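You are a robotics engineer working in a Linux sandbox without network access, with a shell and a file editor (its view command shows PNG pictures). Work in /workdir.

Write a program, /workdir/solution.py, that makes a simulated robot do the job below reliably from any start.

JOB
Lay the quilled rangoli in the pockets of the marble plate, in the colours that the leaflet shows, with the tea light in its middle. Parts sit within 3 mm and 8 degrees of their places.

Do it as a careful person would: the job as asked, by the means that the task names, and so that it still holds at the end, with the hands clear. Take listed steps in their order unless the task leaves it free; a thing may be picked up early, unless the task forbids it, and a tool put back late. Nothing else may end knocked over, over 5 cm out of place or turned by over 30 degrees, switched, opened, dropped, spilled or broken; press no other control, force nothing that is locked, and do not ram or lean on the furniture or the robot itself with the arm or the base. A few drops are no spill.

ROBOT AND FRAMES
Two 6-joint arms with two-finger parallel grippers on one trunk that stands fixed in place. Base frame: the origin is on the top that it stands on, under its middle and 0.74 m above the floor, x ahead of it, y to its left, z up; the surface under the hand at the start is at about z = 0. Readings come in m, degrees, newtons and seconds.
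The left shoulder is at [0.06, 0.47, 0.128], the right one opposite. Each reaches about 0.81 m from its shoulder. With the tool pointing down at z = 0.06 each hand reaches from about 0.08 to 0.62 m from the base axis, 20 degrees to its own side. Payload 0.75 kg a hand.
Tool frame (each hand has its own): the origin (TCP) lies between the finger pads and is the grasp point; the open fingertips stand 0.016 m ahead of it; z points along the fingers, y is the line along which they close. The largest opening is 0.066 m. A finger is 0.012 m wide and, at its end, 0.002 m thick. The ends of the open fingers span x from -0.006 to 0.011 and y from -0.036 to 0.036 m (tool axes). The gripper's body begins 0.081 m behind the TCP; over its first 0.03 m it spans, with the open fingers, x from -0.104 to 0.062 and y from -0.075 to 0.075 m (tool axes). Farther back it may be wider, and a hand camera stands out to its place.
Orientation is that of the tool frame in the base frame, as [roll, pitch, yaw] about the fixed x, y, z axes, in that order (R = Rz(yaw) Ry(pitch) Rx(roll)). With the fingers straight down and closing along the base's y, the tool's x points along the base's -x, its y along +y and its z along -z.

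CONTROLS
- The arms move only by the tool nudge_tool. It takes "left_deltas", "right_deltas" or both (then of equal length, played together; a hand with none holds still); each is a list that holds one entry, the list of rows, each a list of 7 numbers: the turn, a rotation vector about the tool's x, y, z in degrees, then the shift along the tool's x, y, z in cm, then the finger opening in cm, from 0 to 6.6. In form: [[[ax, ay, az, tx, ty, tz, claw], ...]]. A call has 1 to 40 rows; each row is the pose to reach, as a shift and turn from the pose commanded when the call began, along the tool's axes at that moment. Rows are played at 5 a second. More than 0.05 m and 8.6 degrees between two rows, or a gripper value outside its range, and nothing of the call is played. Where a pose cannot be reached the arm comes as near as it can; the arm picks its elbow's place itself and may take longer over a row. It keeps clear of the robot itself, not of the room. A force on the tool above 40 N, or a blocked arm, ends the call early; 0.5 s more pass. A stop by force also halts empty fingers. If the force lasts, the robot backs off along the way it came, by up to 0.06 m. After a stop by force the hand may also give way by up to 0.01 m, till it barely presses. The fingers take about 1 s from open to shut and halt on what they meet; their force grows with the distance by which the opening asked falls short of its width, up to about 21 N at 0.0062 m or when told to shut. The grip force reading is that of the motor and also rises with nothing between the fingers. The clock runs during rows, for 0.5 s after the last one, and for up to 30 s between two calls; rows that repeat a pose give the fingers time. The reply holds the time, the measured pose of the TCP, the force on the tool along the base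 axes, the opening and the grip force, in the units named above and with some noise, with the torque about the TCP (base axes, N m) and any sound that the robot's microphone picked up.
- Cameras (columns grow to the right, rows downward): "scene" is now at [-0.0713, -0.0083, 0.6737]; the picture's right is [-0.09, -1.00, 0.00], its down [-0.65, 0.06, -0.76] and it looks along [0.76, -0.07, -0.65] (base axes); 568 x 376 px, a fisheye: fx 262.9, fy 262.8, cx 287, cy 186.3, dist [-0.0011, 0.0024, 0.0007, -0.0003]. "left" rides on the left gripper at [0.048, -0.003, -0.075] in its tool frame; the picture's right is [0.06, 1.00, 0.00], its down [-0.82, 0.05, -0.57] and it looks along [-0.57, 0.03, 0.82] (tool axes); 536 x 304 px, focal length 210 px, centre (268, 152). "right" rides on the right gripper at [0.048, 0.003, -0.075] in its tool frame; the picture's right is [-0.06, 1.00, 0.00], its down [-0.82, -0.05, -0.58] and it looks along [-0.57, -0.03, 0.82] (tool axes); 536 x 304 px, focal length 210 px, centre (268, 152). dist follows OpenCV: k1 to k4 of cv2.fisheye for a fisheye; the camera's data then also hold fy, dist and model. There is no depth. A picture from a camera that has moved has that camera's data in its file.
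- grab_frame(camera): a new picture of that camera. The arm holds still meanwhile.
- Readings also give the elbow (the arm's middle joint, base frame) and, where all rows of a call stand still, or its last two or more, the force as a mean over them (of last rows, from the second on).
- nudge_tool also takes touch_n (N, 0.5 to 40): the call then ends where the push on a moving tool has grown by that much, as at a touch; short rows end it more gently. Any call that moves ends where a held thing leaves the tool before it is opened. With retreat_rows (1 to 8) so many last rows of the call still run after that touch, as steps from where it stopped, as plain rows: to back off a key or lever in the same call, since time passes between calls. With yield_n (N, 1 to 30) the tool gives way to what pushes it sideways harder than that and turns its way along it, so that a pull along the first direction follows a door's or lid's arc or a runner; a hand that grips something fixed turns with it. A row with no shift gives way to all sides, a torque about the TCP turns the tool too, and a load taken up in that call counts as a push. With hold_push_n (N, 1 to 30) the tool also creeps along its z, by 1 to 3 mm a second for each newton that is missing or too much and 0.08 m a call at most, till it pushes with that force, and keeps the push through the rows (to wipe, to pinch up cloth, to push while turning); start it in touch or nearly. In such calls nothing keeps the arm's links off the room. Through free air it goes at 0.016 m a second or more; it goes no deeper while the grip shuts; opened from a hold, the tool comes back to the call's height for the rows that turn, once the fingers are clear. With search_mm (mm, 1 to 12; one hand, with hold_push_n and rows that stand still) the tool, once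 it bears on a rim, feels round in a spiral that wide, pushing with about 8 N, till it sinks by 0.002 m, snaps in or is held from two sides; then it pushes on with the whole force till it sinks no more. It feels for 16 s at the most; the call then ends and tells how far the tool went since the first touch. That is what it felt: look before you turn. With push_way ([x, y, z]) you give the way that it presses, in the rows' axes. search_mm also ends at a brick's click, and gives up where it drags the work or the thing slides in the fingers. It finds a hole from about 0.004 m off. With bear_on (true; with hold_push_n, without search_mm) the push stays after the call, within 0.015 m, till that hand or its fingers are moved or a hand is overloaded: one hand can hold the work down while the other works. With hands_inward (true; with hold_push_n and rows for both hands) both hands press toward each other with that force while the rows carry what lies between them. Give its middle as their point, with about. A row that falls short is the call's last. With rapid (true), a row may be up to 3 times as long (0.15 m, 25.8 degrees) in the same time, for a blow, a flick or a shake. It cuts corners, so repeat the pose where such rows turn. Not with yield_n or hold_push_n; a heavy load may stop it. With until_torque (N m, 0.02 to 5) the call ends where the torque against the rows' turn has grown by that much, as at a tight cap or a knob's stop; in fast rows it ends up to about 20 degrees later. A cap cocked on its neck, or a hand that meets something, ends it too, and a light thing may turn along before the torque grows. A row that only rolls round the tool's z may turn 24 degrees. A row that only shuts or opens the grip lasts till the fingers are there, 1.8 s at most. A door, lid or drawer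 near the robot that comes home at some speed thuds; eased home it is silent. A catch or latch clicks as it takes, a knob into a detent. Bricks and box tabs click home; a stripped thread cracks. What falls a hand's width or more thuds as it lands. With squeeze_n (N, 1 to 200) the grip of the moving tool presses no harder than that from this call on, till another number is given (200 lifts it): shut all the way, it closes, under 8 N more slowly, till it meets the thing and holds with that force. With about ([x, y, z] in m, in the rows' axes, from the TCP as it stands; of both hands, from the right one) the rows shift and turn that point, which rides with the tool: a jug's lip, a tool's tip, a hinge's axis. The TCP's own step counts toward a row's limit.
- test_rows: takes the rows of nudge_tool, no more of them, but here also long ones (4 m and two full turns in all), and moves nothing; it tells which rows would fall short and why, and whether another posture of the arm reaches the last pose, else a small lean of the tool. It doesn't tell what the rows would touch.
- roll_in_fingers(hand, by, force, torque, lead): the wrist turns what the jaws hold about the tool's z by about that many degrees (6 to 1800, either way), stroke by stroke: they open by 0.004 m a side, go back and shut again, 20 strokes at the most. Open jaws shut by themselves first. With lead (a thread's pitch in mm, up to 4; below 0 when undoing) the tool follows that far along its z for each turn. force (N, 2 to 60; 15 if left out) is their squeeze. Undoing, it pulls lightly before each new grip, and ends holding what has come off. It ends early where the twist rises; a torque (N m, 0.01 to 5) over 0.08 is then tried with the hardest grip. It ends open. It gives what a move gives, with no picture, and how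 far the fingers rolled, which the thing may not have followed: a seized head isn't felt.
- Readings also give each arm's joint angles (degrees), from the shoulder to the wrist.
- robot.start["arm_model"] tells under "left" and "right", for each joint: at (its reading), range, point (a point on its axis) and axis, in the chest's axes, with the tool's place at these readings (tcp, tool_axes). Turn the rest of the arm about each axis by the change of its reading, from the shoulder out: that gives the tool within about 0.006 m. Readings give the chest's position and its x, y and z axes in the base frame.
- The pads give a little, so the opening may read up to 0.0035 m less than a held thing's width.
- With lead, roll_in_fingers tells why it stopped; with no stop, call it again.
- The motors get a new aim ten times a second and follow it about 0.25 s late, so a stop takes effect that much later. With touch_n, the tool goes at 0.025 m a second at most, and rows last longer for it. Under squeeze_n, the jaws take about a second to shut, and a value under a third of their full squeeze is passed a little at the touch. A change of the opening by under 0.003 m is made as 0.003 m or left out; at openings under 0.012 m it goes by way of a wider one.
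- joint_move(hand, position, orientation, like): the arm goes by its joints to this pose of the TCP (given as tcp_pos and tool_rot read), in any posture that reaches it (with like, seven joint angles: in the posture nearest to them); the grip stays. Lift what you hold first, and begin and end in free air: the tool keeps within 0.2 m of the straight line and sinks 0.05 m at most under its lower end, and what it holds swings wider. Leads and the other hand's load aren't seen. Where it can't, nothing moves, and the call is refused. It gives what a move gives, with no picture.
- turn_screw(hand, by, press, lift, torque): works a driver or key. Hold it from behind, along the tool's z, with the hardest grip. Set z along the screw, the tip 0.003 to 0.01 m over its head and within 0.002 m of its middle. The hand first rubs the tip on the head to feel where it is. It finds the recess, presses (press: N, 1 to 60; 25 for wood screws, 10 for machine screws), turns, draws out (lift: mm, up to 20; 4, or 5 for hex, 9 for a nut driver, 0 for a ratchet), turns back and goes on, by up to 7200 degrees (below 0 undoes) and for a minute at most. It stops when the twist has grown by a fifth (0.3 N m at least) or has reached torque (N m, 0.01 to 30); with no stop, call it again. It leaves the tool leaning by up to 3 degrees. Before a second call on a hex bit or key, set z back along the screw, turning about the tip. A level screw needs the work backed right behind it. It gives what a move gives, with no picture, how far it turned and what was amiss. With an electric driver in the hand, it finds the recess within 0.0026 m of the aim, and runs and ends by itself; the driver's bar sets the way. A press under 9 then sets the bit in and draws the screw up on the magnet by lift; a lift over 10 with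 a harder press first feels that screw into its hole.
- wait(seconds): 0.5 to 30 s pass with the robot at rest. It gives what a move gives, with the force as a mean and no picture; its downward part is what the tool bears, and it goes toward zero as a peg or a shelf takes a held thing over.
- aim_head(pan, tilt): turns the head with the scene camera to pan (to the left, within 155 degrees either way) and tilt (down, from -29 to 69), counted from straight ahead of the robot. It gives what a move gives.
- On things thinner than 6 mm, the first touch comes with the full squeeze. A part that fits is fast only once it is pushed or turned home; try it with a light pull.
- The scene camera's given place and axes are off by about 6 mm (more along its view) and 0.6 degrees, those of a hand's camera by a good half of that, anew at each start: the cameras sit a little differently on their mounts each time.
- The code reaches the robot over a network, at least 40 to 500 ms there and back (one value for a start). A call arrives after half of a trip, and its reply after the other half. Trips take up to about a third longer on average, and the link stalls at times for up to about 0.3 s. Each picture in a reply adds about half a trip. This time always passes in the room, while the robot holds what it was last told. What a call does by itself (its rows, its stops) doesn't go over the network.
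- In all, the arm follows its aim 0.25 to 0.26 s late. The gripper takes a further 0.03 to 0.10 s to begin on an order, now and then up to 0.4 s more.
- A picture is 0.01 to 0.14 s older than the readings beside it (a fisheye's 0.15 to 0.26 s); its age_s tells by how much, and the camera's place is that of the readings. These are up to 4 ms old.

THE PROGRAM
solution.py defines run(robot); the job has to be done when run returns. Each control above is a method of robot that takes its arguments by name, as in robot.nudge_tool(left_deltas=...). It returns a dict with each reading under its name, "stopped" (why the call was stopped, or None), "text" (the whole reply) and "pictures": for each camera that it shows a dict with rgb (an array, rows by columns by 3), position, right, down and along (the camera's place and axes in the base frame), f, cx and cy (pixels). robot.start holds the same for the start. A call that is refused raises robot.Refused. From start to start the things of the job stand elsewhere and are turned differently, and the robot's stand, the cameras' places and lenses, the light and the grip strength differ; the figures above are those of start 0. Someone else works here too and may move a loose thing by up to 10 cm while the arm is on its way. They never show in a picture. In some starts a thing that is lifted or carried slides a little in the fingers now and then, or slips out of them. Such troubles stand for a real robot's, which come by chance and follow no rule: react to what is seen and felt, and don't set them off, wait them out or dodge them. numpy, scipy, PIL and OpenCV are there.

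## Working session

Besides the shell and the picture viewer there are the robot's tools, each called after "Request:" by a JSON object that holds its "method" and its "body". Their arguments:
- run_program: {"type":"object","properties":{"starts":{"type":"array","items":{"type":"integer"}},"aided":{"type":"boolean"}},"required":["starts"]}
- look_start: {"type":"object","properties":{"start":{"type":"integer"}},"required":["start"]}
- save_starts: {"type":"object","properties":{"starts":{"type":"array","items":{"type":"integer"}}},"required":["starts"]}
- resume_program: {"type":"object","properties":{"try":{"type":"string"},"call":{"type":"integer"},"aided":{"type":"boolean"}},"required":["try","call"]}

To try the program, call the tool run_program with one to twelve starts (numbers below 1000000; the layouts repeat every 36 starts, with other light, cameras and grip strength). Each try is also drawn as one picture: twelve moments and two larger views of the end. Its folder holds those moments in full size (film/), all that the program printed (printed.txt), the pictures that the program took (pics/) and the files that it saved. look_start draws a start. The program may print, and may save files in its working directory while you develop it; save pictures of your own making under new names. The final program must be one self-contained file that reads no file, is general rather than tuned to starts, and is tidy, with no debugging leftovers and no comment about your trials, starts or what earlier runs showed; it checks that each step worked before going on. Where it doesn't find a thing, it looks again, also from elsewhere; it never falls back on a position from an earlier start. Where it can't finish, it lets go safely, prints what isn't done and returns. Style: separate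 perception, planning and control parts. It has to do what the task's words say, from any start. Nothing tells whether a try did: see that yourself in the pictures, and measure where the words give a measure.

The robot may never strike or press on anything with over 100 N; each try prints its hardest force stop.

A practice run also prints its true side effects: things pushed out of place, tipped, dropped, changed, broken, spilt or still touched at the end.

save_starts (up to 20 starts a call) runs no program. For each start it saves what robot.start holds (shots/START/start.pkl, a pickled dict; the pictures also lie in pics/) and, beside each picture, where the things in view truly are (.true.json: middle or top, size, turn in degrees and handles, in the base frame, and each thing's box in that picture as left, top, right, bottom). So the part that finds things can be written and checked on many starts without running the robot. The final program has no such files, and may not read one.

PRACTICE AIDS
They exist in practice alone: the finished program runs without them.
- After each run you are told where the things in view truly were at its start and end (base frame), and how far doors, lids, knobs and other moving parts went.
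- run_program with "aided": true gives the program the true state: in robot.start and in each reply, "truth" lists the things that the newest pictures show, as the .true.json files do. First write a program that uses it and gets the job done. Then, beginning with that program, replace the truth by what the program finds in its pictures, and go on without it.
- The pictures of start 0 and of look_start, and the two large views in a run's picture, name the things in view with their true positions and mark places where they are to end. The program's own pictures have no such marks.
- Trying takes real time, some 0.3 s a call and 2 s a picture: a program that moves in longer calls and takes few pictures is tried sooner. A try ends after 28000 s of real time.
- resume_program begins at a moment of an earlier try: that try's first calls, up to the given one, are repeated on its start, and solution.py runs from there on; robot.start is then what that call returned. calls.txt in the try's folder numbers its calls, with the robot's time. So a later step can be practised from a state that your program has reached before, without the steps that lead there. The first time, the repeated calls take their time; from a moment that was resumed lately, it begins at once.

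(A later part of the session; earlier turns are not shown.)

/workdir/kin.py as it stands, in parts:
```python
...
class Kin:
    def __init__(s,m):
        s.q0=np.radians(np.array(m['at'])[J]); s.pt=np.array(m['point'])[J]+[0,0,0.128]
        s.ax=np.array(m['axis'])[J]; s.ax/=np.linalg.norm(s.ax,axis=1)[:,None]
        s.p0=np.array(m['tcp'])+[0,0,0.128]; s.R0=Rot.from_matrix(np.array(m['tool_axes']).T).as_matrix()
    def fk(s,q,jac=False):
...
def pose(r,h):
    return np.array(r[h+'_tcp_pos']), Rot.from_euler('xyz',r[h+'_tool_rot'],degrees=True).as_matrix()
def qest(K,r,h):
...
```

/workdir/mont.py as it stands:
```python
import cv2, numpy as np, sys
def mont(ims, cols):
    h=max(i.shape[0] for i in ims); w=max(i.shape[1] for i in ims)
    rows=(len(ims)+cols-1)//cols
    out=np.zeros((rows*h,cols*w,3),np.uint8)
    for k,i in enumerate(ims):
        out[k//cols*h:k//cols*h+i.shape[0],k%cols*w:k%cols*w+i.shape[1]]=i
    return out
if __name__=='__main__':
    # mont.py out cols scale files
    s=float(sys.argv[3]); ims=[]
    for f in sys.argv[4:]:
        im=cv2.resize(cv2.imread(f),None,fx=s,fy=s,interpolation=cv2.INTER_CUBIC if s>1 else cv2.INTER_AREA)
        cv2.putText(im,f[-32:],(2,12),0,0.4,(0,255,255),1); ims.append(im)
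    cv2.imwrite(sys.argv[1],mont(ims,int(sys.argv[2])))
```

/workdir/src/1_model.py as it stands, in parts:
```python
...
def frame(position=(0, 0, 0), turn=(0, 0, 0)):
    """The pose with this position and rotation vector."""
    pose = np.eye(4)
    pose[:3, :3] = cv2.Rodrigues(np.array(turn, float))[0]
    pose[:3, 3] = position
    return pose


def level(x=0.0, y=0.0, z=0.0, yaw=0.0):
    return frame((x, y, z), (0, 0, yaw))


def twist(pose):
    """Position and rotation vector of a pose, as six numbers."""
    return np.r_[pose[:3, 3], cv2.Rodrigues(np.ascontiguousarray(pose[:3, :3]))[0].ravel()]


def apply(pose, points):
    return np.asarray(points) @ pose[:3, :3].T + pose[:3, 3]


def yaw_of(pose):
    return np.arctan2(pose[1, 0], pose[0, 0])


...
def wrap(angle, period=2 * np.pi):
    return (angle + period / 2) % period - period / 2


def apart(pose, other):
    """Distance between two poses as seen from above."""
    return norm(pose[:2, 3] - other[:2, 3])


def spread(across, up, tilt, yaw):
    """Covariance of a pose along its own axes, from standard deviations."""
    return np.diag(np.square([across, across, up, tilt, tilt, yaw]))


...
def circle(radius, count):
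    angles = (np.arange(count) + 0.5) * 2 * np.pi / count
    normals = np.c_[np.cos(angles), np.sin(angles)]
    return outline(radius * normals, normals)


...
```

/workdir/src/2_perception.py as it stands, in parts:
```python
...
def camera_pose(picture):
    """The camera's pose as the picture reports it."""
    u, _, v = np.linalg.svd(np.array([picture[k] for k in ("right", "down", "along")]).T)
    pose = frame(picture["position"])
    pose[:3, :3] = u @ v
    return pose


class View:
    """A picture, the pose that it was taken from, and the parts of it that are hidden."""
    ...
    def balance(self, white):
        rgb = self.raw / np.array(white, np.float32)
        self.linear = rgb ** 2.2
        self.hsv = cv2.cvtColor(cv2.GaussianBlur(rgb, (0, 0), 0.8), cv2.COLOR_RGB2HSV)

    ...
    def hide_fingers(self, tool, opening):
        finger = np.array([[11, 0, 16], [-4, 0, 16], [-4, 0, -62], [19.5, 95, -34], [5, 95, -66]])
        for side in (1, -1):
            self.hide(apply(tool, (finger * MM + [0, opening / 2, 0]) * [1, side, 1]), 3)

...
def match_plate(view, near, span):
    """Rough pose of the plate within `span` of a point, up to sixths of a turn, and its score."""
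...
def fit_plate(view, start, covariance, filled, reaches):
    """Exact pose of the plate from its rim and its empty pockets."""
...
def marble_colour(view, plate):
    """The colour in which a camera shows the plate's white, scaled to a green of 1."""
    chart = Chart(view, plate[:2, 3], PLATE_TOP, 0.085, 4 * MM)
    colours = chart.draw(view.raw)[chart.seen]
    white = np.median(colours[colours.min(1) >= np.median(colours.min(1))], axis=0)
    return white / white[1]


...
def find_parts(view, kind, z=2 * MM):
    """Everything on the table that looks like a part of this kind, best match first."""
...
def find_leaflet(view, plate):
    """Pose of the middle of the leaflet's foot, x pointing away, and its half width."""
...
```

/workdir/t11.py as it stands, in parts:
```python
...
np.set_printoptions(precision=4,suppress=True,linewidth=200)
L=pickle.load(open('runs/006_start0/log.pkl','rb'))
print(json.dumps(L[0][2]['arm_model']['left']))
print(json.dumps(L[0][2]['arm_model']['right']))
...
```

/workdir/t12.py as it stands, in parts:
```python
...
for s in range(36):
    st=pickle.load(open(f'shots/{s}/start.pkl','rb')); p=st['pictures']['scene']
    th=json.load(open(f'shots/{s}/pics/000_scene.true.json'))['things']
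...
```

```bash
cd /workdir; cat > src/3_arm.py <<'E'


# ----------------------------------------------------------------------- the arm's model

JOINTS = [0, 1, 3, 4, 5, 6]        # the third of the seven readings has no joint behind it


def read_pose(reply, hand):
    roll, pitch, yaw = np.array(reply[hand + "_tool_rot"]) * DEG
    return (frame(reply[hand + "_tcp_pos"], (0, 0, yaw))
            @ frame(turn=(0, pitch, 0)) @ frame(turn=(roll, 0, 0)))


def screws(axes, points, pose):
    """How a pose moves, along its own axes, per turn about each of the given lines."""
    shifts = np.cross(axes, pose[:3, 3] - points)
    return np.hstack([shifts @ pose[:3, :3], axes @ pose[:3, :3]]).T


class Chain:
    """Kinematics of one arm, with the errors of its joint readings and its camera's mount."""

    def __init__(self, start, hand):
        model, chest = start["arm_model"][hand], np.array(start["chest position"])
        self.home = np.array(model["at"])[JOINTS] * DEG
        self.limits = np.array(model["range"])[JOINTS] * DEG
        self.points = np.array(model["point"])[JOINTS] + chest
        self.axes = np.array(model["axis"])[JOINTS]
        self.axes /= norm(self.axes, axis=1, keepdims=True)
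        self.tool = frame(model["tcp"] + chest)
        u, _, v = np.linalg.svd(np.array(model["tool_axes"]).T)
        self.tool[:3, :3] = u @ v
        self.shoulder = self.points[1]
        self.wrist = apply(inv(self.tool), self.points[4])
        self.mount = inv(read_pose(start, hand)) @ camera_pose(start["pictures"][hand])
        self.errors = np.zeros(12)

    def lines(self, joints):
        """The tool's pose, and the axis and a point of each joint."""
        turn, shift, axes, points = np.eye(3), np.zeros(3), [], []
        for axis, point, angle in zip(self.axes, self.points, joints - self.home):
            axes.append(turn @ axis)
            points.append(turn @ point + shift)
            turn = turn @ cv2.Rodrigues(axis * angle)[0]
            shift = points[-1] - turn @ point
        moved = np.eye(4)
        moved[:3, :3], moved[:3, 3] = turn, shift
        return moved @ self.tool, np.array(axes), np.array(points)

    def pose(self, joints):
        return self.lines(joints)[0]

    def stretch(self, pose):
        """Distance from the shoulder to the wrist."""
        return norm(apply(pose, self.wrist) - self.shoulder)

    def solve(self, pose, near=None):
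        """Joint angles for a pose, next to the given ones or else with the least wrist roll."""
        if near is None:
            joints = self.home.copy()
            wanted, now = (apply(p, self.wrist) - self.shoulder for p in (pose, self.tool))
            joints[0] += self.axes[0, 2] * wrap(np.arctan2(*wanted[1::-1]) - np.arctan2(*now[1::-1]))
            joints[5] += np.sign(self.axes[5, 2]) * (yaw_of(pose) - yaw_of(self.pose(joints)))
        else:
            joints = near.copy()
        for _ in range(25):
            reached, axes, points = self.lines(joints)
            step = np.linalg.solve(screws(axes, points, reached), twist(inv(reached) @ pose))
            joints += step / max(1, abs(step).max() / 0.4)
            if abs(step).max() < 1e-3:
                break
        return wrap(joints) if near is None else joints

    def true_joints(self, readings):
        return readings + self.errors[:6]

    def camera(self, readings):
        mount = self.mount @ frame(self.errors[6:9], self.errors[9:])
        return self.pose(self.true_joints(readings)) @ mount

    def sensitivity(self, readings, thing):
        """How a thing seems to move, along its own axes, per unit of each of the errors."""
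        _, axes, points = self.lines(self.true_joints(readings))
        camera = self.camera(readings)
        turns = screws(camera[:3, :3].T, camera[:3, 3], thing)
        return -np.hstack([screws(axes, points, thing), np.vstack([turns[3:], 0 * turns[3:]]), turns])


# One view of the plate: the arm, its joint readings, the plate's pose in the camera's frame.
Sighting = namedtuple("Sighting", "chain readings plate information")
ERROR_SPREAD = np.r_[[2.5 * DEG] * 6, [3 * MM] * 3, [0.4 * DEG] * 3]
MODEL_NOISE = spread(0.25 * MM, 0.3 * MM, 0.08 * DEG, 0.08 * DEG)


def calibrate(chains, sightings, first_guess):
    """Fit the errors of both arms to their sightings; gives the plate's pose and the worst miss."""
    prior = np.r_[ERROR_SPREAD, ERROR_SPREAD, 12 * MM, 12 * MM, 2 * DEG] ** -2.0
    state = np.r_[chains[0].errors, chains[1].errors, 0, 0, 0]
    for _ in range(8):
        plate = first_guess @ level(state[24], state[25], 0, state[26])
        normal, pull, worst = np.diag(prior), -prior * state, 0.0
        for sighting in sightings:
            first = 12 * chains.index(sighting.chain)
            rows = np.zeros((6, 27))
            rows[:, first:first + 12] = sighting.chain.sensitivity(sighting.readings, plate)
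            rows[[0, 1, 5], [24, 25, 26]] = 1
            miss = twist(inv(plate) @ sighting.chain.camera(sighting.readings) @ sighting.plate)
            weight = inv(inv(sighting.information) + MODEL_NOISE)
            weight /= 1 + miss @ weight @ miss / 50 * (_ > 3)
            normal += rows.T @ weight @ rows
            pull += rows.T @ weight @ miss
            worst = max(worst, norm(miss[:2]))
        state += np.linalg.solve(normal, pull)
        chains[0].errors, chains[1].errors = state[:12].copy(), state[12:24].copy()
    return plate, worst
E
cat > src/4_planning.py <<'E'


# ------------------------------------------------------------------------------ planning

DOWN = np.diag([-1.0, 1.0, -1.0, 1.0])      # fingers down, the camera on the robot's side
PADS = np.array([3, 0, 12]) * MM            # the point of the tool that grips
MAX_STRETCH = 0.592
CLEARANCE = 12 * MM
CARRY = 55 * MM                             # height of a carried part's underside
LEANS = np.array([0, 8, -8, 15, -15, 21, -21, 27, -27]) * DEG
OPEN = 66 * MM


def hand_points():
    """Points on the hand: fingers, their carriers, rail, camera, bracket and wrist."""
    boxes = [((-6, 11), 36, (16, 16)), ((-6, 24), 48, (-20, -20)), ((-10, 38), 62, (-52, -52)),
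             ((-35, 35), 75, (-70, -112)), ((40, 66), 28, (-62, -115)),
             ((-104, -40), 28, (-81, -81)), ((-130, -40), 28, (-120, -165)),
             ((-45, 45), 45, (-160, -240))]
    return np.array([(x, y, z) for xs, half, zs in boxes for x in np.linspace(*xs, 3)
                     for y in np.linspace(-half, half, 5) for z in set(zs)]) * MM


HAND = hand_points()


def tool_at(point, yaw, lean, tool_point=PADS):
    """The tool pose that puts a point of the tool at a place; it leans about its closing line."""
    return level(*point, yaw) @ DOWN @ frame(turn=(0, lean, 0)) @ frame(-np.asarray(tool_point))


def grip_on(pose, shape, turn, lean):
    """The tool pose that grips a part across its width."""
    height = shape.grip + 5 * MM * abs(np.sin(lean))
    return tool_at(pose[:3, 3] + [0, 0, height], yaw_of(pose) + turn, lean)


def raised(pose, height):
    return level(z=height) @ pose


def turns_for(shape, pocket=None):
    """The ways round in which the hand can hold a part, loose or in its pocket."""
    if shape.period:
        return np.array([0, np.pi])
    if pocket is not None and shape is COIL:
        return np.array([0, 25, -25, 180, 155, -155]) * DEG
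    return np.arange(0, 360, 30) * DEG


# How a part gets from one pose to another: the hand's turn on it at either end and its lean.
Move = namedtuple("Move", "cost hand pick_turn place_turn lean")


class Planner:
    """Knows what the arms can reach and what they have to keep clear of."""

    def __init__(self, chains):
        self.chains = chains
        self.leaflet = None
        self.known = {}

    def set_leaflet(self, leaflet):
        self.leaflet, self.known = leaflet, {}

    def clearance(self, tool):
        points = apply(tool, HAND)
        foot, half_width = self.leaflet
        x, y, z = apply(inv(foot), points).T
        front = z * np.sin(LEAFLET_LEAN) - x * np.cos(LEAFLET_LEAN)
        leaflet = np.max([front, abs(y) - half_width, z - LEAFLET_HEIGHT], axis=0)
        neck = norm(points[:, :2], axis=1) - 0.05
        shoulders = np.hypot(points[:, 0] - 0.06, abs(points[:, 1]) - 0.47) - 0.085
        table = points[HAND[:, 2] < -0.05, 2] - 0.03
        return min(leaflet.min(), neck.min(), shoulders.min(), table.min())

    def pose_cost(self, hand, tool):
        """How awkward a pose is; infinite if it is out of reach or too near to something."""
        chain = self.chains[hand]
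        stretch = chain.stretch(tool)
        gap = self.clearance(tool) if stretch < MAX_STRETCH else 0
        if gap < CLEARANCE:
            return np.inf
        joints = chain.solve(tool)
        margin = np.minimum(joints - chain.limits[:, 0], chain.limits[:, 1] - joints).min()
        if margin < 12 * DEG:
            return np.inf
        return (max(0, (stretch - 0.55) / 0.025) ** 2 + max(0, (0.035 - gap) / 0.012) ** 2
                + max(0, (35 * DEG - margin) / (15 * DEG)) ** 2 + 0.15 * joints[5] ** 2)

    def grip_cost(self, hand, pose, shape, turn, lean):
        key = (hand, id(shape), *np.round([*pose[:3, 3], yaw_of(pose) + turn, lean], 4))
        if key not in self.known:
            tool = grip_on(pose, shape, turn, lean)
            reachable = self.chains[hand].stretch(raised(tool, 25 * MM)) < MAX_STRETCH
            self.known[key] = self.pose_cost(hand, tool) if reachable else np.inf
        return self.known[key]

    def move(self, part, goal, pocket=None, hands=("left", "right")):
        """The easiest way for one hand to take a part to the goal; its cost may be infinite."""
        shape = KINDS[part.kind].shape
        best = Move(np.inf, None, 0, 0, 0)
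        for hand in hands:
            for lean in LEANS:
                lean_cost = (lean / (11 * DEG)) ** 2
                if lean_cost >= best.cost:
                    break
                places = [(self.grip_cost(hand, goal, shape, turn, lean), turn)
                          for turn in turns_for(shape, pocket)]
                if min(places)[0] == np.inf:
                    continue
                for turn in turns_for(shape):
                    pick_cost = self.grip_cost(hand, part.pose, shape, turn, lean)
                    for place_cost, place_turn in places:
                        cost = lean_cost + pick_cost + place_cost
                        if cost < best.cost and (shape is not PETAL or turn == place_turn):
                            best = Move(cost, hand, turn, place_turn, lean)
        return best

    def assign(self, parts, pockets, plate):
        """The part, pocket and move to begin with, out of the best pairing of them all."""
        moves = [[self.move(part, plate @ pocket.seat, pocket) for pocket in pockets]
                 for part in parts]
        count = min(len(parts), len(pockets))
        pairings = ([*zip(range(count), order)] for order in permutations(range(len(pockets)), count))
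        pairs = min(pairings, key=lambda pairs: sum(min(moves[i][j].cost, 25) for i, j in pairs))
        i, j = min(pairs, key=lambda pair: (moves[pair[0]][pair[1]].hand or "~",
                                            moves[pair[0]][pair[1]].cost))
        return parts[i], pockets[j], moves[i][j]

    def relay(self, part, pocket, plate, spots):
        """A free spot and the move to it, from which a hand can take the part to its pocket."""
        best, goal = Move(np.inf, None, 0, 0, 0), None
        yaws = np.arange(0, KINDS[part.kind].shape.period or 1, 60 * DEG)
        for spot in spots:
            for yaw in yaws:
                between = part._replace(pose=level(*spot, 0, yaw))
                first = self.move(part, between.pose)
                if first.cost < best.cost:
                    cost = first.cost + self.move(between, plate @ pocket.seat, pocket).cost
                    if cost < best.cost:
                        best, goal = first._replace(cost=cost), between.pose
        return goal, best

    def parking(self, hand):
        return tool_at((0.27, self.chains[hand].shoulder[1] * 0.95, 0.22), 0, 0)

    def within_reach(self, hand, tool, margin=CLEARANCE):
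        """The pose, drawn toward the parking place and turned as far as need be."""
        way = self.parking(hand)[:2, 3] - tool[:2, 3]
        for shift in np.arange(0, norm(way), 8 * MM):
            for turn in np.array([0, 15, -15]) * DEG:
                pose = level(*(way / norm(way) * shift)) @ tool
                pose[:3, :3] = level(yaw=turn)[:3, :3] @ pose[:3, :3]
                if self.pose_cost(hand, pose) < np.inf and self.clearance(pose) > margin:
                    return pose
        return self.parking(hand)

    def viewpoint(self, hand, target, distance, yaw, lean, margin=30 * MM):
        """A pose from which the hand's camera sees the target just over the fingertips."""
        ahead = np.array([0.048, 0, -0.075]) + distance * np.array([-0.276, 0, 0.961])
        return self.within_reach(hand, tool_at(target, yaw, lean, ahead), margin)

    def route(self, hand, joints, goal):
        """Joint angles that lead to the goal without coming near to anything."""
        chain = self.chains[hand]
        start, end = chain.pose(joints), chain.solve(goal)
        floor = min(start[2, 3], goal[2, 3]) - 8 * MM
        needed = min(25 * MM, self.clearance(start), self.clearance(goal)) - 3 * MM

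        def margin(path):
            poses = [chain.pose(q) for a, b in zip([joints] + path, path)
                     for q in np.linspace(a, b, int(abs(b - a).max() / (8 * DEG)) + 6)]
            return min(min(self.clearance(pose) - needed, pose[2, 3] - floor) for pose in poses)

        def detours():
            yield [end]
            hub = np.array([0.27, 0.5 * chain.shoulder[1], max(start[2, 3], goal[2, 3]) + 0.02])
            for share in (0.15, 0.3, 0.6, 1):
                first, second = (frame(share * (hub - pose[:3, 3])) @ pose for pose in (start, goal))
                yield [chain.solve(first, joints), chain.solve(second, end), end]

        tried = []
        for path in detours():
            tried.append((margin(path), path))
            if tried[-1][0] >= 0:
                break
        return max(tried, key=lambda entry: entry[0])[1]
E
cat > t13.py <<'E'
import pickle,json,time,sys
exec(''.join(open(f'src/{n}.py').read() for n in ('1_model','2_perception','3_arm','4_planning')))
np.set_printoptions(precision=3,suppress=True,linewidth=200)
for s in range(0,36):
    st=pickle.load(open(f'shots/{s}/start.pkl','rb')); p=st['pictures']['scene']
    if s==0: print([k for k in st], [k for k in st['pictures']['left']])
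    th=json.load(open(f'shots/{s}/pics/000_scene.true.json'))['things']
    t0=time.time()
    v=View(p,camera_pose(p)); sc,P=match_plate(v,(0.3,0),0.22); v.balance(marble_colour(v,P))
    lf=find_leaflet(v,P)
    ch={h:Chain(st,h) for h in ('left','right')}; pl=Planner(ch); pl.set_leaflet(lf)
    side={'holder':'R','pink petal':'LLR','orange petal':'LRR','green leaf':'LLLRRR','blue coil':'LLR','yellow coil':'LRR','tea light':'R'}
    rng=np.random.default_rng(s); out=''
    for step in STEPS:
        k=step[0].kind; parts=[Part(k,level(rng.uniform(.25,.45),rng.uniform(.22,.4)*(1 if c=='L' else -1)+P[1,3],.004,rng.uniform(-3,3)),1) for c in side[k]]; pk=list(step)
        while pk:
            a,b,m=pl.assign(parts,pk,P); parts=[x for x in parts if x is not a]; pk.remove(b)
            out+=f"{m.hand[0]}{m.lean/DEG:.0f}" if m.hand else 'XX'
            if not m.hand:
                g,m=pl.relay(a,b,P,[(.12,y) for y in(-.12,0,.12)]); out+=f'({m.cost:.0f})'
            out+=' '
        out+='|'
    print(s,P[:2,3],round(yaw_of(P)/DEG),out,f'{time.time()-t0:.1f}s')
E
python3 t13.py
```

```text
['stopped', 'text', 'time_s', 'left_tcp_pos', 'left_tool_rot', 'left_ft_force', 'left_ft_torque', 'left_grip_width', 'left_gripper_force', 'left_joint angles', 'left_elbow', 'right_tcp_pos', 'right_tool_rot', 'right_ft_force', 'right_ft_torque', 'right_grip_width', 'right_gripper_force', 'right_joint angles', 'right_elbow', 'chest position', 'chest axes', 'head pan, tilt', 'pictures', 'arm_model'] ['position', 'right', 'down', 'along', 'f', 'cx', 'cy', 'age_s', 'rgb']
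0 [ 0.342 -0.006] 8 r0 |l0 l-8 r0 |l0 r0 r0 |l0 l0 l0 r0 r0 r-8 |l0 l-15 r0 |l0 r0 r0 |r0 | 9.3s
1 [0.288 0.036] 2 r-8 |l0 l-15 r0 |l0 r0 r0 |l0 l0 l0 r0 r0 r0 |l0 l0 r0 |l0 r0 r0 |r-8 | 9.6s
2 [ 0.27  -0.009] -4 r0 |l0 l-8 r0 |l0 r0 r0 |l0 l0 l0 r0 r0 r0 |l0 l-8 r0 |l0 r0 r0 |r0 | 8.2s
3 [0.354 0.048] -4 r-15 |l0 l-8 r0 |l0 r-8 r0 |l0 l0 l-8 r0 r0 XX(4) |l0 l-15 r0 |l0 r0 r-8 |r-15 | 6.7s
4 [ 0.309 -0.093] -6 r0 |l-8 r0 XX(3) |l-8 r0 r0 |l0 l-8 r0 r0 r0 XX(inf) |l0 r0 XX(3) |l-8 r0 r0 |r0 | 10.2s
5 [ 0.333 -0.063] -22 r0 |l0 l-27 r0 |l-8 r-8 r0 |l0 l0 l8 r0 r0 r-8 |l0 l21 r0 |l0 r0 r-8 |r0 | 9.4s
6 [0.291 0.018] 0 r0 |l0 l-8 r0 |l0 r-15 r-15 |l0 l0 l-21 r0 r-8 XX(inf) |l0 l8 r15 |l0 r0 r0 |r0 | 10.2s
7 [ 0.363 -0.042] 2 r0 |l0 l27 r0 |l8 r0 r0 |l0 l0 r0 r0 r0 XX(5) |l0 l-27 r0 |l-8 r0 r0 |r0 | 8.3s
8 [0.318 0.06 ] -4 r-15 |l0 l0 r0 |l0 r0 r8 |l0 l0 l-8 r0 r0 r27 |l0 l-8 r0 |l0 r0 r-8 |r-15 | 7.1s
9 [0.27  0.009] -4 r15 |l-8 l0 r0 |l0 r0 r-15 |l0 l0 l0 r0 r0 r-21 |l0 l-8 r8 |l0 r0 r8 |r0 | 8.7s
10 [0.285 0.003] -24 r0 |l0 l0 r0 |l0 r0 r0 |l0 l0 l-8 r0 r0 r0 |l0 l0 r0 |l0 r0 r0 |r0 | 8.7s
11 [0.237 0.003] -6 r0 |l0 l0 r0 |l0 r0 r0 |l0 l0 l0 r0 r0 r8 |l0 l-8 r0 |l0 r0 r8 |r0 | 7.4s
12 [0.39  0.036] 0 r-15 |l0 l-15 r0 |l0 r-8 r8 |l0 l0 l8 r0 r0 XX(6) |l0 l-21 r0 |l0 r-8 r-8 |r-15 | 8.6s
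13 [0.33  0.036] 6 r-8 |l0 l0 r0 |l0 r0 r0 |l0 l0 l0 r0 r0 r15 |l0 l-8 r0 |l0 r0 r0 |r-8 | 9.0s
14 [0.366 0.108] -2 r-27 |l-8 l8 r-8 |l0 r27 XX(3) |l0 l0 l0 r-8 r-8 XX(3) |l0 l8 r-8 |l0 r-15 r-21 |r-27 | 10.7s
15 [ 0.348 -0.057] -28 r0 |l0 l-27 r0 |l0 r0 r-8 |l0 l-8 l-8 r0 r0 r-8 |l0 l21 r0 |l0 r0 r-15 |r0 | 9.0s
16 [0.33  0.111] 0 r-21 |l0 l0 r-8 |l0 r15 XX(3) |l0 l0 l0 r-8 r-8 XX(3) |l0 l-8 r0 |l0 r-15 r-15 |r-21 | 10.1s
17 [0.318 0.105] 2 r-21 |l0 l-8 r-8 |l0 r15 r-27 |l0 l0 l-8 r-8 r-8 XX(3) |l0 l8 r0 |l0 r-8 r-15 |r-21 | 6.6s
18 [ 0.318 -0.048] -6 r0 |l0 l-21 r0 |l0 r0 r0 |l0 l0 l-21 r0 r-8 r8 |l0 l-21 r0 |l0 r0 r0 |r0 | 6.9s
19 [0.333 0.027] 0 r-8 |l0 l-8 r0 |l0 r0 r0 |l0 l0 l0 r0 r0 r8 |l0 l-15 r0 |l0 r0 r0 |r-8 | 7.9s
20 [ 0.324 -0.012] 0 r0 |l0 l15 r0 |l0 r0 r0 |l0 l0 l0 r0 r0 r0 |l0 l-15 r0 |l0 r0 r0 |r0 | 8.6s
21 [ 0.312 -0.042] -4 r0 |l0 l15 r0 |l-8 r0 r0 |l0 l0 l8 r0 r0 r0 |l0 l-21 r0 |l0 r0 r0 |r0 | 9.1s
22 [0.369 0.033] -26 r-15 |l0 l15 r0 |l0 r0 r21 |l0 l0 l-15 r0 r0 r-8 |l0 l-21 r0 |l0 r0 r-15 |r-15 | 8.3s
23 [0.267 0.051] -22 r-8 |l0 l0 r0 |l0 r0 r0 |l0 l0 l8 r0 r0 r0 |l0 l-8 r0 |l0 r0 r-8 |r-8 | 7.8s
24 [ 0.294 -0.066] -22 r0 |l0 l21 r0 |l-8 r0 r0 |l0 l0 l0 r0 r0 r0 |l0 l-21 r0 |l0 r0 r-8 |r0 | 8.7s
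25 [0.3   0.051] -2 r-8 |l0 l0 r0 |l0 r0 r0 |l0 l0 l0 r0 r0 r-8 |l0 l8 r0 |l0 r0 r0 |r-8 | 7.3s
26 [ 0.354 -0.06 ] 0 r0 |l0 r0 XX(4) |l8 r0 r0 |l0 l0 r0 r0 r0 XX(4) |l0 l-27 r0 |l-8 r0 r0 |r0 | 7.1s
27 [ 0.309 -0.033] 2 r0 |l0 l-15 r0 |l0 r0 r0 |l0 l0 l0 r0 r0 r0 |l0 l-15 r0 |l0 r0 r0 |r0 | 6.6s
28 [0.279 0.   ] 0 r0 |l0 l-8 r-8 |l-15 r0 r0 |l0 l0 l0 r0 r0 r0 |l0 l-8 r0 |l0 r0 r0 |r0 | 7.7s
29 [ 0.348 -0.105] -2 r0 |l-8 r0 XX(3) |l-27 r0 r0 |l-8 l-8 r0 r0 r0 XX(3) |l0 r0 XX(3) |l-15 r0 r0 |r0 | 7.5s
30 [0.366 0.042] 2 r-15 |l0 l-8 r27 |l0 r-8 r8 |l0 l0 l0 r0 r0 XX(4) |l0 l-15 r0 |l0 r-8 r-8 |r-15 | 7.1s
31 [ 0.327 -0.021] -2 r-8 |l0 l15 r0 |l-8 r0 r0 |l0 l0 l8 r0 r0 r0 |l0 l-21 r0 |l0 r0 r0 |r0 | 8.1s
32 [ 0.291 -0.096] 0 r0 |l0 r0 XX(3) |l8 r0 r0 |l0 l0 r0 r0 r0 XX(4) |l0 l-27 r0 |l-8 r0 r0 |r0 | 9.1s
33 [0.3   0.057] -2 r-8 |l0 l0 r0 |l0 r0 r8 |l0 l0 l0 r0 r0 r0 |l0 l-8 r0 |l0 r0 r0 |r-8 | 7.4s
34 [ 0.309 -0.003] -2 r0 |l0 l-8 r0 |l-8 r0 r0 |l0 l0 l0 r0 r0 r-8 |l0 l-15 r0 |l0 r0 r0 |r0 | 8.0s
35 [0.291 0.027] 0 r-8 |l0 l8 r0 |l8 r0 r0 |l0 l-15 l8 r0 r0 r0 |l0 l-8 r0 |l-8 r0 r0 |r-8 | 10.4s
```

```bash
cd /workdir; cat > src/5_control.py <<'E'


# ------------------------------------------------------------------------------- control

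ROW_SHIFT, ROW_TURN, MAX_ROWS = 28 * MM, 8 * DEG, 36
SQUEEZE = 12.0             # newtons


class Interrupted(Exception):
    """A move ended early: the hand met something or lost what it held."""


class Arm:
    """Moves one arm to true poses in spite of its joints' offsets and friction."""

    def __init__(self, robot, hand, chain):
        self.robot, self.hand, self.chain = robot, hand, chain
        self.white = np.ones(3)
        self.claw = OPEN
        self.take_readings(robot.start)
        self.aim = chain.solve(frame(robot.start[hand + "_tcp_pos"]) @ DOWN, self.readings)
        self.sag = self.readings - self.aim

    def take_readings(self, reply):
        near = np.array(reply[self.hand + "_joint angles"])[JOINTS] * DEG
        self.readings = self.chain.solve(read_pose(reply, self.hand), near)
        self.opening = reply[self.hand + "_grip_width"]

    @property
    def joints(self):
        return self.chain.true_joints(self.readings)

    @property
    def pose(self):
        return self.chain.pose(self.joints)

    def load(self, joints):
        """How far beyond a middling reach the hand is; the shoulder sags and sticks with it."""
        return norm(self.chain.pose(joints)[:2, 3] - self.chain.shoulder[:2]) - 0.33

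    def slack(self, joints):
        """Somewhat less than how far each joint trails its aim."""
        return np.array([0.06, 0.48 + 1.4 * max(self.load(joints), -0.1), 0.2, 0.06, 0.08, 0.08]) * DEG

    def follow(self, path, rest=0, **options):
        """Pass through these true joint angles, leading each joint by its slack."""
        before, joints = self.readings, self.joints
        way = np.clip((self.aim - self.readings + self.sag) / self.slack(joints), -1, 1)
        load, aims = self.load(joints), [self.aim]
        for goal in path:
            way = np.where(abs(goal - joints) > 0.03 * DEG, np.sign(goal - joints), way)
            sag = self.sag + [0, 4 * DEG * (self.load(goal) - load), 0, 0, 0, 0]
            aims += self.rows_between(aims[-1], goal - self.chain.errors[:6] - sag + way * self.slack(goal))
            joints = goal
        self.play(aims[1:] + [aims[-1]] * rest, **options)
        lag, slack, moved = self.readings - self.aim, self.slack(self.joints), self.readings - before
        self.sag = np.where(way * moved > 0.5 * DEG, lag + way * slack,
                            np.clip(sag, lag - slack, lag + slack))

    def rows_between(self, start, end):
        """Aims from start to end in steps that a row allows, slowing toward the end."""
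        count = 1
        while True:
            shares = np.linspace(0, 1, count + 1)
            aims = start + (shares + 0.5 * shares ** 2 * (1 - shares))[:, None] * (end - start)
            poses = [self.chain.pose(aim) for aim in aims]
            steps = np.array([twist(inv(a) @ b) for a, b in zip(poses, poses[1:])])
            excess = max(norm(steps[:, :3], axis=1).max() / ROW_SHIFT,
                         norm(steps[:, 3:], axis=1).max() / ROW_TURN)
            if excess <= 1:
                return list(aims[1:])
            count = int(count * excess) + 1

    def play(self, aims, **options):
        while aims:
            origin, rows = inv(self.chain.pose(self.aim)), []
            for aim in aims[:MAX_ROWS]:
                step = twist(origin @ self.chain.pose(aim))
                if norm(step[3:]) > 160 * DEG:
                    break
                rows.append([*(step[3:] / DEG).tolist(), *(step[:3] * 100).tolist(), round(self.claw * 100, 3)])
            reply = self.robot.nudge_tool(**{self.hand + "_deltas": [rows]}, **options)
            self.take_readings(reply)
            self.aim, aims = aims[len(rows) - 1], aims[len(rows):]
            if reply["stopped"]:
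                self.aim = self.readings - self.sag
                raise Interrupted(reply["stopped"])

    def line(self, goal, rest=0):
        """Go straight to a pose."""
        start, joints, path = self.pose, self.joints, []
        step = twist(inv(start) @ goal)
        count = int(max(norm(step[:3]) / 0.014, norm(step[3:]) / (6 * DEG))) + 1
        for share in np.arange(1, count + 1) / count:
            joints = self.chain.solve(start @ frame(share * step[:3], share * step[3:]), joints)
            path.append(joints)
        self.follow(path, rest)

    def settle(self, goal, across, up, tries=4):
        """Go straight to a pose and correct until the hand is near enough to it."""
        for _ in range(tries):
            self.line(goal)
            miss = self.pose[:3, 3] - goal[:3, 3]
            if norm(miss[:2]) < across and abs(miss[2]) < up:
                break

    def set_claw(self, opening):
        self.claw = min(opening, OPEN)
        self.play([self.aim], squeeze_n=SQUEEZE)

    def anchor(self):
        """In free air, command an absolute pose, so that the aim is known exactly again."""
        pose = self.chain.pose(self.aim)
        turn = pose[:3, :3]
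        angles = np.array([np.arctan2(turn[2, 1], turn[2, 2]), -np.arcsin(turn[2, 0]), yaw_of(pose)])
        self.take_readings(self.robot.joint_move(
            hand=self.hand, position=pose[:3, 3].tolist(), orientation=(angles / DEG).tolist(),
            like=np.insert(self.aim / DEG, 2, 0).tolist()))
        self.sag = self.readings - self.aim

    def look(self):
        picture = self.robot.grab_frame(camera=self.hand)["pictures"][self.hand]
        self.readings = self.chain.solve(camera_pose(picture) @ inv(self.chain.mount), self.readings)
        view = View(picture, self.chain.camera(self.readings), self.white)
        view.hide_fingers(self.pose, self.opening)
        VIEWS.append(view)  #D
        return view
E
cat > src/6_job.py <<'E'


# ------------------------------------------------------------------------------- the job

class Failure(Exception):
    """The job cannot go on."""


ROUGH = spread(8 * MM, 10 * MM, 3 * DEG, 3 * DEG)
WIDE_SEARCH = (10, 7, 5, 3, 2, 1.5, 1.5)
# Views of the plate for calibrating: distance, turn from the arm's direction, lean.
CALIBRATION_VIEWS = [(0.27, 0, 0), (0.24, 85, 15), (0.17, 40, -15), (0.17, -40, 20), (0.22, -90, -10)]


class Job:
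    def __init__(self, robot):
        self.robot = robot
        self.chains = {hand: Chain(robot.start, hand) for hand in ("left", "right")}
        self.arms = {hand: Arm(robot, hand, chain) for hand, chain in self.chains.items()}
        self.planner = Planner(self.chains)
        self.plate = None
        self.filled = []
        self.loose = []
        self.busy = None

    def travel(self, arm, goal, rest=0):
        """Move through the air, after the other arm has made way."""
        if self.busy not in (None, arm):
            self.park()
        self.busy = arm
        arm.follow(self.planner.route(arm.hand, arm.joints, goal), rest)

    def park(self):
        arm, self.busy = self.busy, None
        if arm:
            arm.follow(self.planner.route(arm.hand, arm.joints, self.planner.parking(arm.hand)))

    def overview(self):
        """The head camera's view, with the arms out of the way, and the plate in it."""
        self.park()
        for pan, tilt in ((0, 55), (0, 45), (20, 60), (-20, 60)):
            self.robot.aim_head(pan=pan, tilt=tilt)
            self.robot.wait(seconds=0.5)
            picture = self.robot.grab_frame(camera="scene")["pictures"]["scene"]
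            view = View(picture, camera_pose(picture))
            VIEWS.append(view)  #D
            score, plate = match_plate(view, (0.3, 0), 0.24)
            if score > 0.55:
                view.balance(marble_colour(view, plate))
                return view, plate
        raise Failure("the plate is not to be seen")

    def sight_plate(self, arm, near):
        """Look, and find the plate without trusting the arm's readings much."""
        view = arm.look()
        _, rough = match_plate(view, near[:2, 3], 0.07)
        rough = level(*rough[:3, 3], yaw_of(near) + wrap(yaw_of(rough) - yaw_of(near), 60 * DEG))
        fit = fit_plate(view, rough, ROUGH, self.filled, WIDE_SEARCH)
        log('sight', arm.hand, fit.count, fit.share, twist(inv(near) @ fit.pose) * U)  #D
        if fit.count < 100 or fit.share < 0.6:
            return None
        arm.white = marble_colour(view, fit.pose)
        return Sighting(arm.chain, arm.readings, inv(view.pose) @ fit.pose, fit.information)

    def calibrate(self, guess):
        """Learn both arms' errors from views of the plate; tells whether these agreed."""
        sightings, plate, worst = [], guess, np.inf
        for arm in self.arms.values():
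            way = guess[:3, 3] - arm.chain.shoulder
            heading = np.arctan2(way[1], way[0])
            views = [self.planner.viewpoint(arm.hand, guess[:3, 3], distance, heading + turn * DEG,
                                            lean * DEG, 45 * MM)
                     for distance, turn, lean in CALIBRATION_VIEWS]
            aside = guess[:3, 3] - way * [1, 1, 0] * (1 - 0.3 / norm(way[:2]))
            views += [tool_at(aside + [0, 0, 0.2], heading - 60 * DEG, 0),
                      tool_at(aside + [0, 0, 0.1], heading, 0)]
            for pose in views:
                self.travel(arm, self.planner.within_reach(arm.hand, pose, 30 * MM), rest=4)
                sighting = self.sight_plate(arm, plate)
                if sighting:
                    sightings.append(sighting)
                    plate, worst = calibrate(list(self.chains.values()), sightings, guess)
            if sum(s.chain is arm.chain for s in sightings) < 4:
                return False
        log('calib', worst * 1000, twist(plate) * U, *[c.errors / ERROR_SPREAD for c in self.chains.values()])  #D
        self.plate = plate
        return worst < 2.5 * MM

    def prepare(self):
        for arm in self.arms.values():
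            arm.line(self.planner.parking(arm.hand))
            arm.anchor()
        view, seen = self.overview()
        for _ in range(4):
            self.planner.set_leaflet(find_leaflet(view, seen))
            agreed, before = self.calibrate(seen), seen
            view, seen = self.overview()
            if agreed and apart(seen, before) < 5 * MM:
                view.pose = level(*(self.plate - seen)[:2, 3]) @ view.pose
                self.planner.set_leaflet(find_leaflet(view, self.plate))
                return view
        raise Failure("the arms cannot be calibrated on the plate")
E
cat > src/dbg.py <<'E'


import pickle, time, traceback
VIEWS = []
U = np.r_[[1000] * 3, [1 / DEG] * 3]
np.set_printoptions(precision=2, suppress=True, linewidth=220)
LINES = []
CALLS = []


def log(*a):
    LINES.append(f'[{len(CALLS)}|v{len(VIEWS)-1}] ' + ' '.join(f'{x:.2f}' if isinstance(x, float) else str(x) for x in a))


class Rec:
    def __init__(s, robot):
        s.r = robot; s.start = robot.start; s.Refused = robot.Refused

    def __getattr__(s, n):
        def f(**k):
            try:
                r = getattr(s.r, n)(**k)
            except s.Refused as e:
                CALLS.append((n, k, str(e))); log('REFUSED', n, e); raise
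            CALLS.append((n, k, r))
            if r.get('stopped'): log('STOPPED', r['stopped'])
            return r
        return f


_run = run


def run(robot):
    t0 = time.process_time()
    try:
        _run(Rec(robot))
    except Exception:
        LINES.append(traceback.format_exc()); print(LINES[-1])
    finally:
        if not getattr(robot, 'replay', False):
            pickle.dump((robot.start, CALLS), open('log.pkl', 'wb'))
            open('trace.txt', 'w').write('\n'.join(LINES) + '\n')
            print('cpu', round(time.process_time() - t0), 'calls', len(CALLS), 'views', len(VIEWS))
E
cat > src/exp1.py <<'E'


def run(robot):
    job = Job(robot)
    view = job.prepare()
    for arm in job.arms.values():
        sg = np.sign(arm.chain.shoulder[1])
        for x, y in ((0.2, 0.25), (0.42, 0.25), (0.44, 0.48), (0.22, 0.5)):
            job.travel(arm, job.planner.viewpoint(arm.hand, (x, y * sg, 0), 0.3, 0, 16 * DEG), rest=2)
            v = arm.look(); log('survey', twist(arm.pose) * U, arm.sag / DEG)
    arm = job.arms['right']
    for kind in ('holder', 'tea light'):
        p = max((q for v in VIEWS[-4:] for q in find_parts(v, kind)), key=lambda q: q.score)
        log(kind, twist(p.pose) * U, p.score)
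        for d, yaw, lean in ((0.15, 0, 0), (0.14, 90, -25), (0.14, -90, -25), (0.14, 0, -30), (0.13, 0, 16)):
            job.travel(arm, job.planner.viewpoint(arm.hand, p.pose[:3, 3] + [0, 0, .01], d, yaw * DEG, lean * DEG), rest=4)
            arm.look(); log('close', twist(arm.pose) * U, arm.sag / DEG)
    job.park()
E
cat > build.py <<'E'
import sys,re
# build.py [extra] : development build;  build.py final : the clean program
parts=['1_model','2_perception','3_arm','4_planning','5_control','6_job']
src=''.join(open(f'/workdir/src/{n}.py').read() for n in parts)
if sys.argv[1:]==['final']:
    src=''.join(l for l in src.splitlines(True) if not l.rstrip().endswith('#D'))
else:
    src+=''.join(open(f'/workdir/src/{n}.py').read() for n in sys.argv[1:]+['dbg'])
open('/workdir/solution.py','w').write(src); compile(src,'solution.py','exec')
E
cat > replay.py <<'E'
import pickle,sys,os
class End(BaseException): pass
class Fake:
    class Refused(Exception): pass
    replay=True
    def __init__(s,d): s.start,s.calls=pickle.load(open(d+'/log.pkl','rb')); s.i=0
    def __getattr__(s,n):
        def f(**k):
            if s.i>=len(s.calls) or s.calls[s.i][0]!=n: raise End(s.i)
            s.i+=1; r=s.calls[s.i-1][2]
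            if isinstance(r,str): raise s.Refused(r)
            return r
        return f
def replay(d,src=None):
    g={}; exec(compile(open(src or d+'/solution.py').read(),'sol','exec'),g)
    try: g['run'](Fake(d))
    except End as e: print('replay ended at',e)
    return g
def overlay(v,scale=2,box=None):
    import cv2,numpy as np
    im=(v.raw[:,:,::-1]*255).astype(np.uint8).copy()
    e=cv2.morphologyEx(v.hidden,cv2.MORPH_GRADIENT,np.ones((2,2),np.uint8))>0; im[e]=(255,255,0)
    im=cv2.resize(im,None,fx=scale,fy=scale,interpolation=cv2.INTER_CUBIC)
    for m,t,g in getattr(v,'dbg',[]):
        for a,b,c in zip(m,t,g):
            cv2.circle(im,tuple((((a+.5)*scale-.5)*16).astype(int)),16,(0,255,0) if c else (0,0,255),-1,cv2.LINE_AA,4)
    if box: im=im[box[1]*scale:box[3]*scale,box[0]*scale:box[2]*scale]
    return im
E
python3 build.py exp1
```

```text
(no output)
```

Request:
{"method": "run_program", "body": {"starts": [0,14]}}

```text
start 0: the program ran to its end; ended at 208 s after 80 calls; force stops 0; side effects: none; picture: runs/008_start0/film.png
truly, at the start (base frame, m): marble rangoli plate middle [0.337, -0.006, 0.007], turned -83.0 degrees; large quilled petal middle [0.354, 0.296, 0.012], turned 151.0 degrees; large quilled leaf middle [0.216, 0.24, 0.008], turned -62.0 degrees; large quilled coil middle [0.323, 0.374, 0.012], turned -95.0 degrees; large quilled petal middle [0.274, 0.209, 0.012], turned -93.0 degrees; large quilled leaf middle [0.446, 0.285, 0.012], turned -93.0 degrees; large quilled coil middle [0.385, 0.447, 0.008], turned -136.0 degrees; large quilled petal middle [0.262, 0.446, 0.008], turned -177.0 degrees; large quilled leaf middle [0.446, 0.361, 0.012], turned 83.0 degrees; large quilled coil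 middle [0.37, 0.216, 0.012], turned -20.0 degrees; large quilled petal middle [0.331, -0.219, 0.012], turned 101.0 degrees; large quilled leaf middle [0.274, -0.295, 0.012], turned -80.0 degrees; large quilled coil middle [0.331, -0.371, 0.012], turned -90.0 degrees; large quilled petal middle [0.274, -0.219, 0.012], turned 95.0 degrees; large quilled leaf middle [0.331, -0.295, 0.012], turned -88.0 degrees; large quilled coil middle [0.274, -0.371, 0.012], turned -96.0 degrees
truly, at the end (base frame, m): marble rangoli plate middle [0.337, -0.006, 0.007], turned -83.0 degrees; large quilled petal middle [0.354, 0.296, 0.012], turned 151.0 degrees; large quilled leaf middle [0.216, 0.24, 0.008], turned -62.0 degrees; large quilled coil middle [0.323, 0.374, 0.012], turned -95.0 degrees; large quilled petal middle [0.274, 0.209, 0.012], turned -93.0 degrees; large quilled leaf middle [0.446, 0.285, 0.012], turned -93.0 degrees; large quilled coil middle [0.385, 0.447, 0.008], turned -136.0 degrees; large quilled petal middle [0.262, 0.446, 0.008], turned -177.0 degrees; large quilled leaf middle [0.446, 0.361, 0.012], turned 83.0 degrees; large quilled coil middle [0.37, 0.216, 0.012], turned -20.0 degrees; large quilled petal middle [0.331, -0.219, 0.012], turned 101.0 degrees; large quilled leaf middle [0.274, -0.295, 0.012], turned -80.0 degrees; large quilled coil middle [0.331, -0.371, 0.012], turned -90.0 degrees; large quilled petal middle [0.274, -0.219, 0.012], turned 95.0 degrees; large quilled leaf middle [0.331, -0.295, 0.012], turned -88.0 degrees; large quilled coil middle [0.274, -0.371, 0.012], turned -96.0 degrees

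start 14: the program ran to its end; ended at 178 s after 80 calls; force stops 0; side effects: none; picture: runs/008_start14/film.png
truly, at the start (base frame, m): marble rangoli plate middle [0.36, 0.102, 0.007], turned -91.0 degrees; large quilled petal middle [0.32, 0.555, 0.008], turned 172.0 degrees; large quilled leaf middle [0.303, 0.467, 0.012], turned 64.0 degrees; large quilled coil middle [0.345, 0.332, 0.012], turned 71.0 degrees; large quilled petal middle [0.274, 0.309, 0.012], turned -93.0 degrees; large quilled leaf middle [0.446, 0.385, 0.012], turned -93.0 degrees; large quilled coil middle [0.273, 0.402, 0.012], turned -44.0 degrees; large quilled petal middle [0.214, 0.386, 0.008], turned 77.0 degrees; large quilled leaf middle [0.446, 0.461, 0.012], turned 83.0 degrees; large quilled coil middle [0.21, 0.546, 0.008], turned -36.0 degrees; large quilled petal middle [0.331, -0.119, 0.012], turned 101.0 degrees; large quilled leaf middle [0.274, -0.195, 0.012], turned -80.0 degrees; large quilled coil middle [0.331, -0.271, 0.012], turned -90.0 degrees; large quilled petal middle [0.274, -0.119, 0.012], turned 95.0 degrees; large quilled leaf middle [0.331, -0.195, 0.012], turned -88.0 degrees; large quilled coil middle [0.274, -0.271, 0.012], turned -96.0 degrees
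truly, at the end (base frame, m): marble rangoli plate middle [0.36, 0.102, 0.007], turned -91.0 degrees; large quilled petal middle [0.32, 0.555, 0.008], turned 172.0 degrees; large quilled leaf middle [0.303, 0.467, 0.012], turned 64.0 degrees; large quilled coil middle [0.345, 0.332, 0.012], turned 71.0 degrees; large quilled petal middle [0.274, 0.309, 0.012], turned -93.0 degrees; large quilled leaf middle [0.446, 0.385, 0.012], turned -93.0 degrees; large quilled coil middle [0.273, 0.402, 0.012], turned -44.0 degrees; large quilled petal middle [0.214, 0.386, 0.008], turned 77.0 degrees; large quilled leaf middle [0.446, 0.461, 0.012], turned 83.0 degrees; large quilled coil middle [0.21, 0.546, 0.008], turned -36.0 degrees; large quilled petal middle [0.331, -0.119, 0.012], turned 101.0 degrees; large quilled leaf middle [0.274, -0.195, 0.012], turned -80.0 degrees; large quilled coil middle [0.331, -0.271, 0.012], turned -90.0 degrees; large quilled petal middle [0.274, -0.119, 0.012], turned 95.0 degrees; large quilled leaf middle [0.331, -0.195, 0.012], turned -88.0 degrees; large quilled coil middle [0.274, -0.271, 0.012], turned -96.0 degrees
```

```bash
cd /workdir; for s in 0 14; do cat runs/008_start$s/printed.txt | tail -3; grep -v survey runs/008_start$s/trace.txt | head -22; done; grep -E 'survey|close' runs/008_start0/trace.txt; cat > t14.py <<'E'
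from replay import *
import cv2
from mont import mont
g=replay('runs/008_start0'); V=g['VIEWS']
cv2.imwrite('v/a.png',mont([overlay(v,1) for v in V[1:15]],3))
cv2.imwrite('v/b.png',mont([overlay(v,1) for v in V[16:]],3))
E
python3 t14.py
```

```text
grep: runs/008_start0/trace.txt: No such file or directory
grep: runs/008_start14/trace.txt: No such file or directory
grep: runs/008_start0/trace.txt: No such file or directory
Traceback (most recent call last):
  File "/workdir/t14.py", line 4, in <module>
    g=replay('runs/008_start0'); V=g['VIEWS']
  File "/workdir/replay.py", line 16, in replay
    try: g['run'](Fake(d))
                  ~~~~^^^
  File "/workdir/replay.py", line 6, in __init__
    def __init__(s,d): s.start,s.calls=pickle.load(open(d+'/log.pkl','rb')); s.i=0
                                                   ~~~~^^^^^^^^^^^^^^^^^^^
FileNotFoundError: [Errno 2] No such file or directory: 'runs/008_start0/log.pkl'
```

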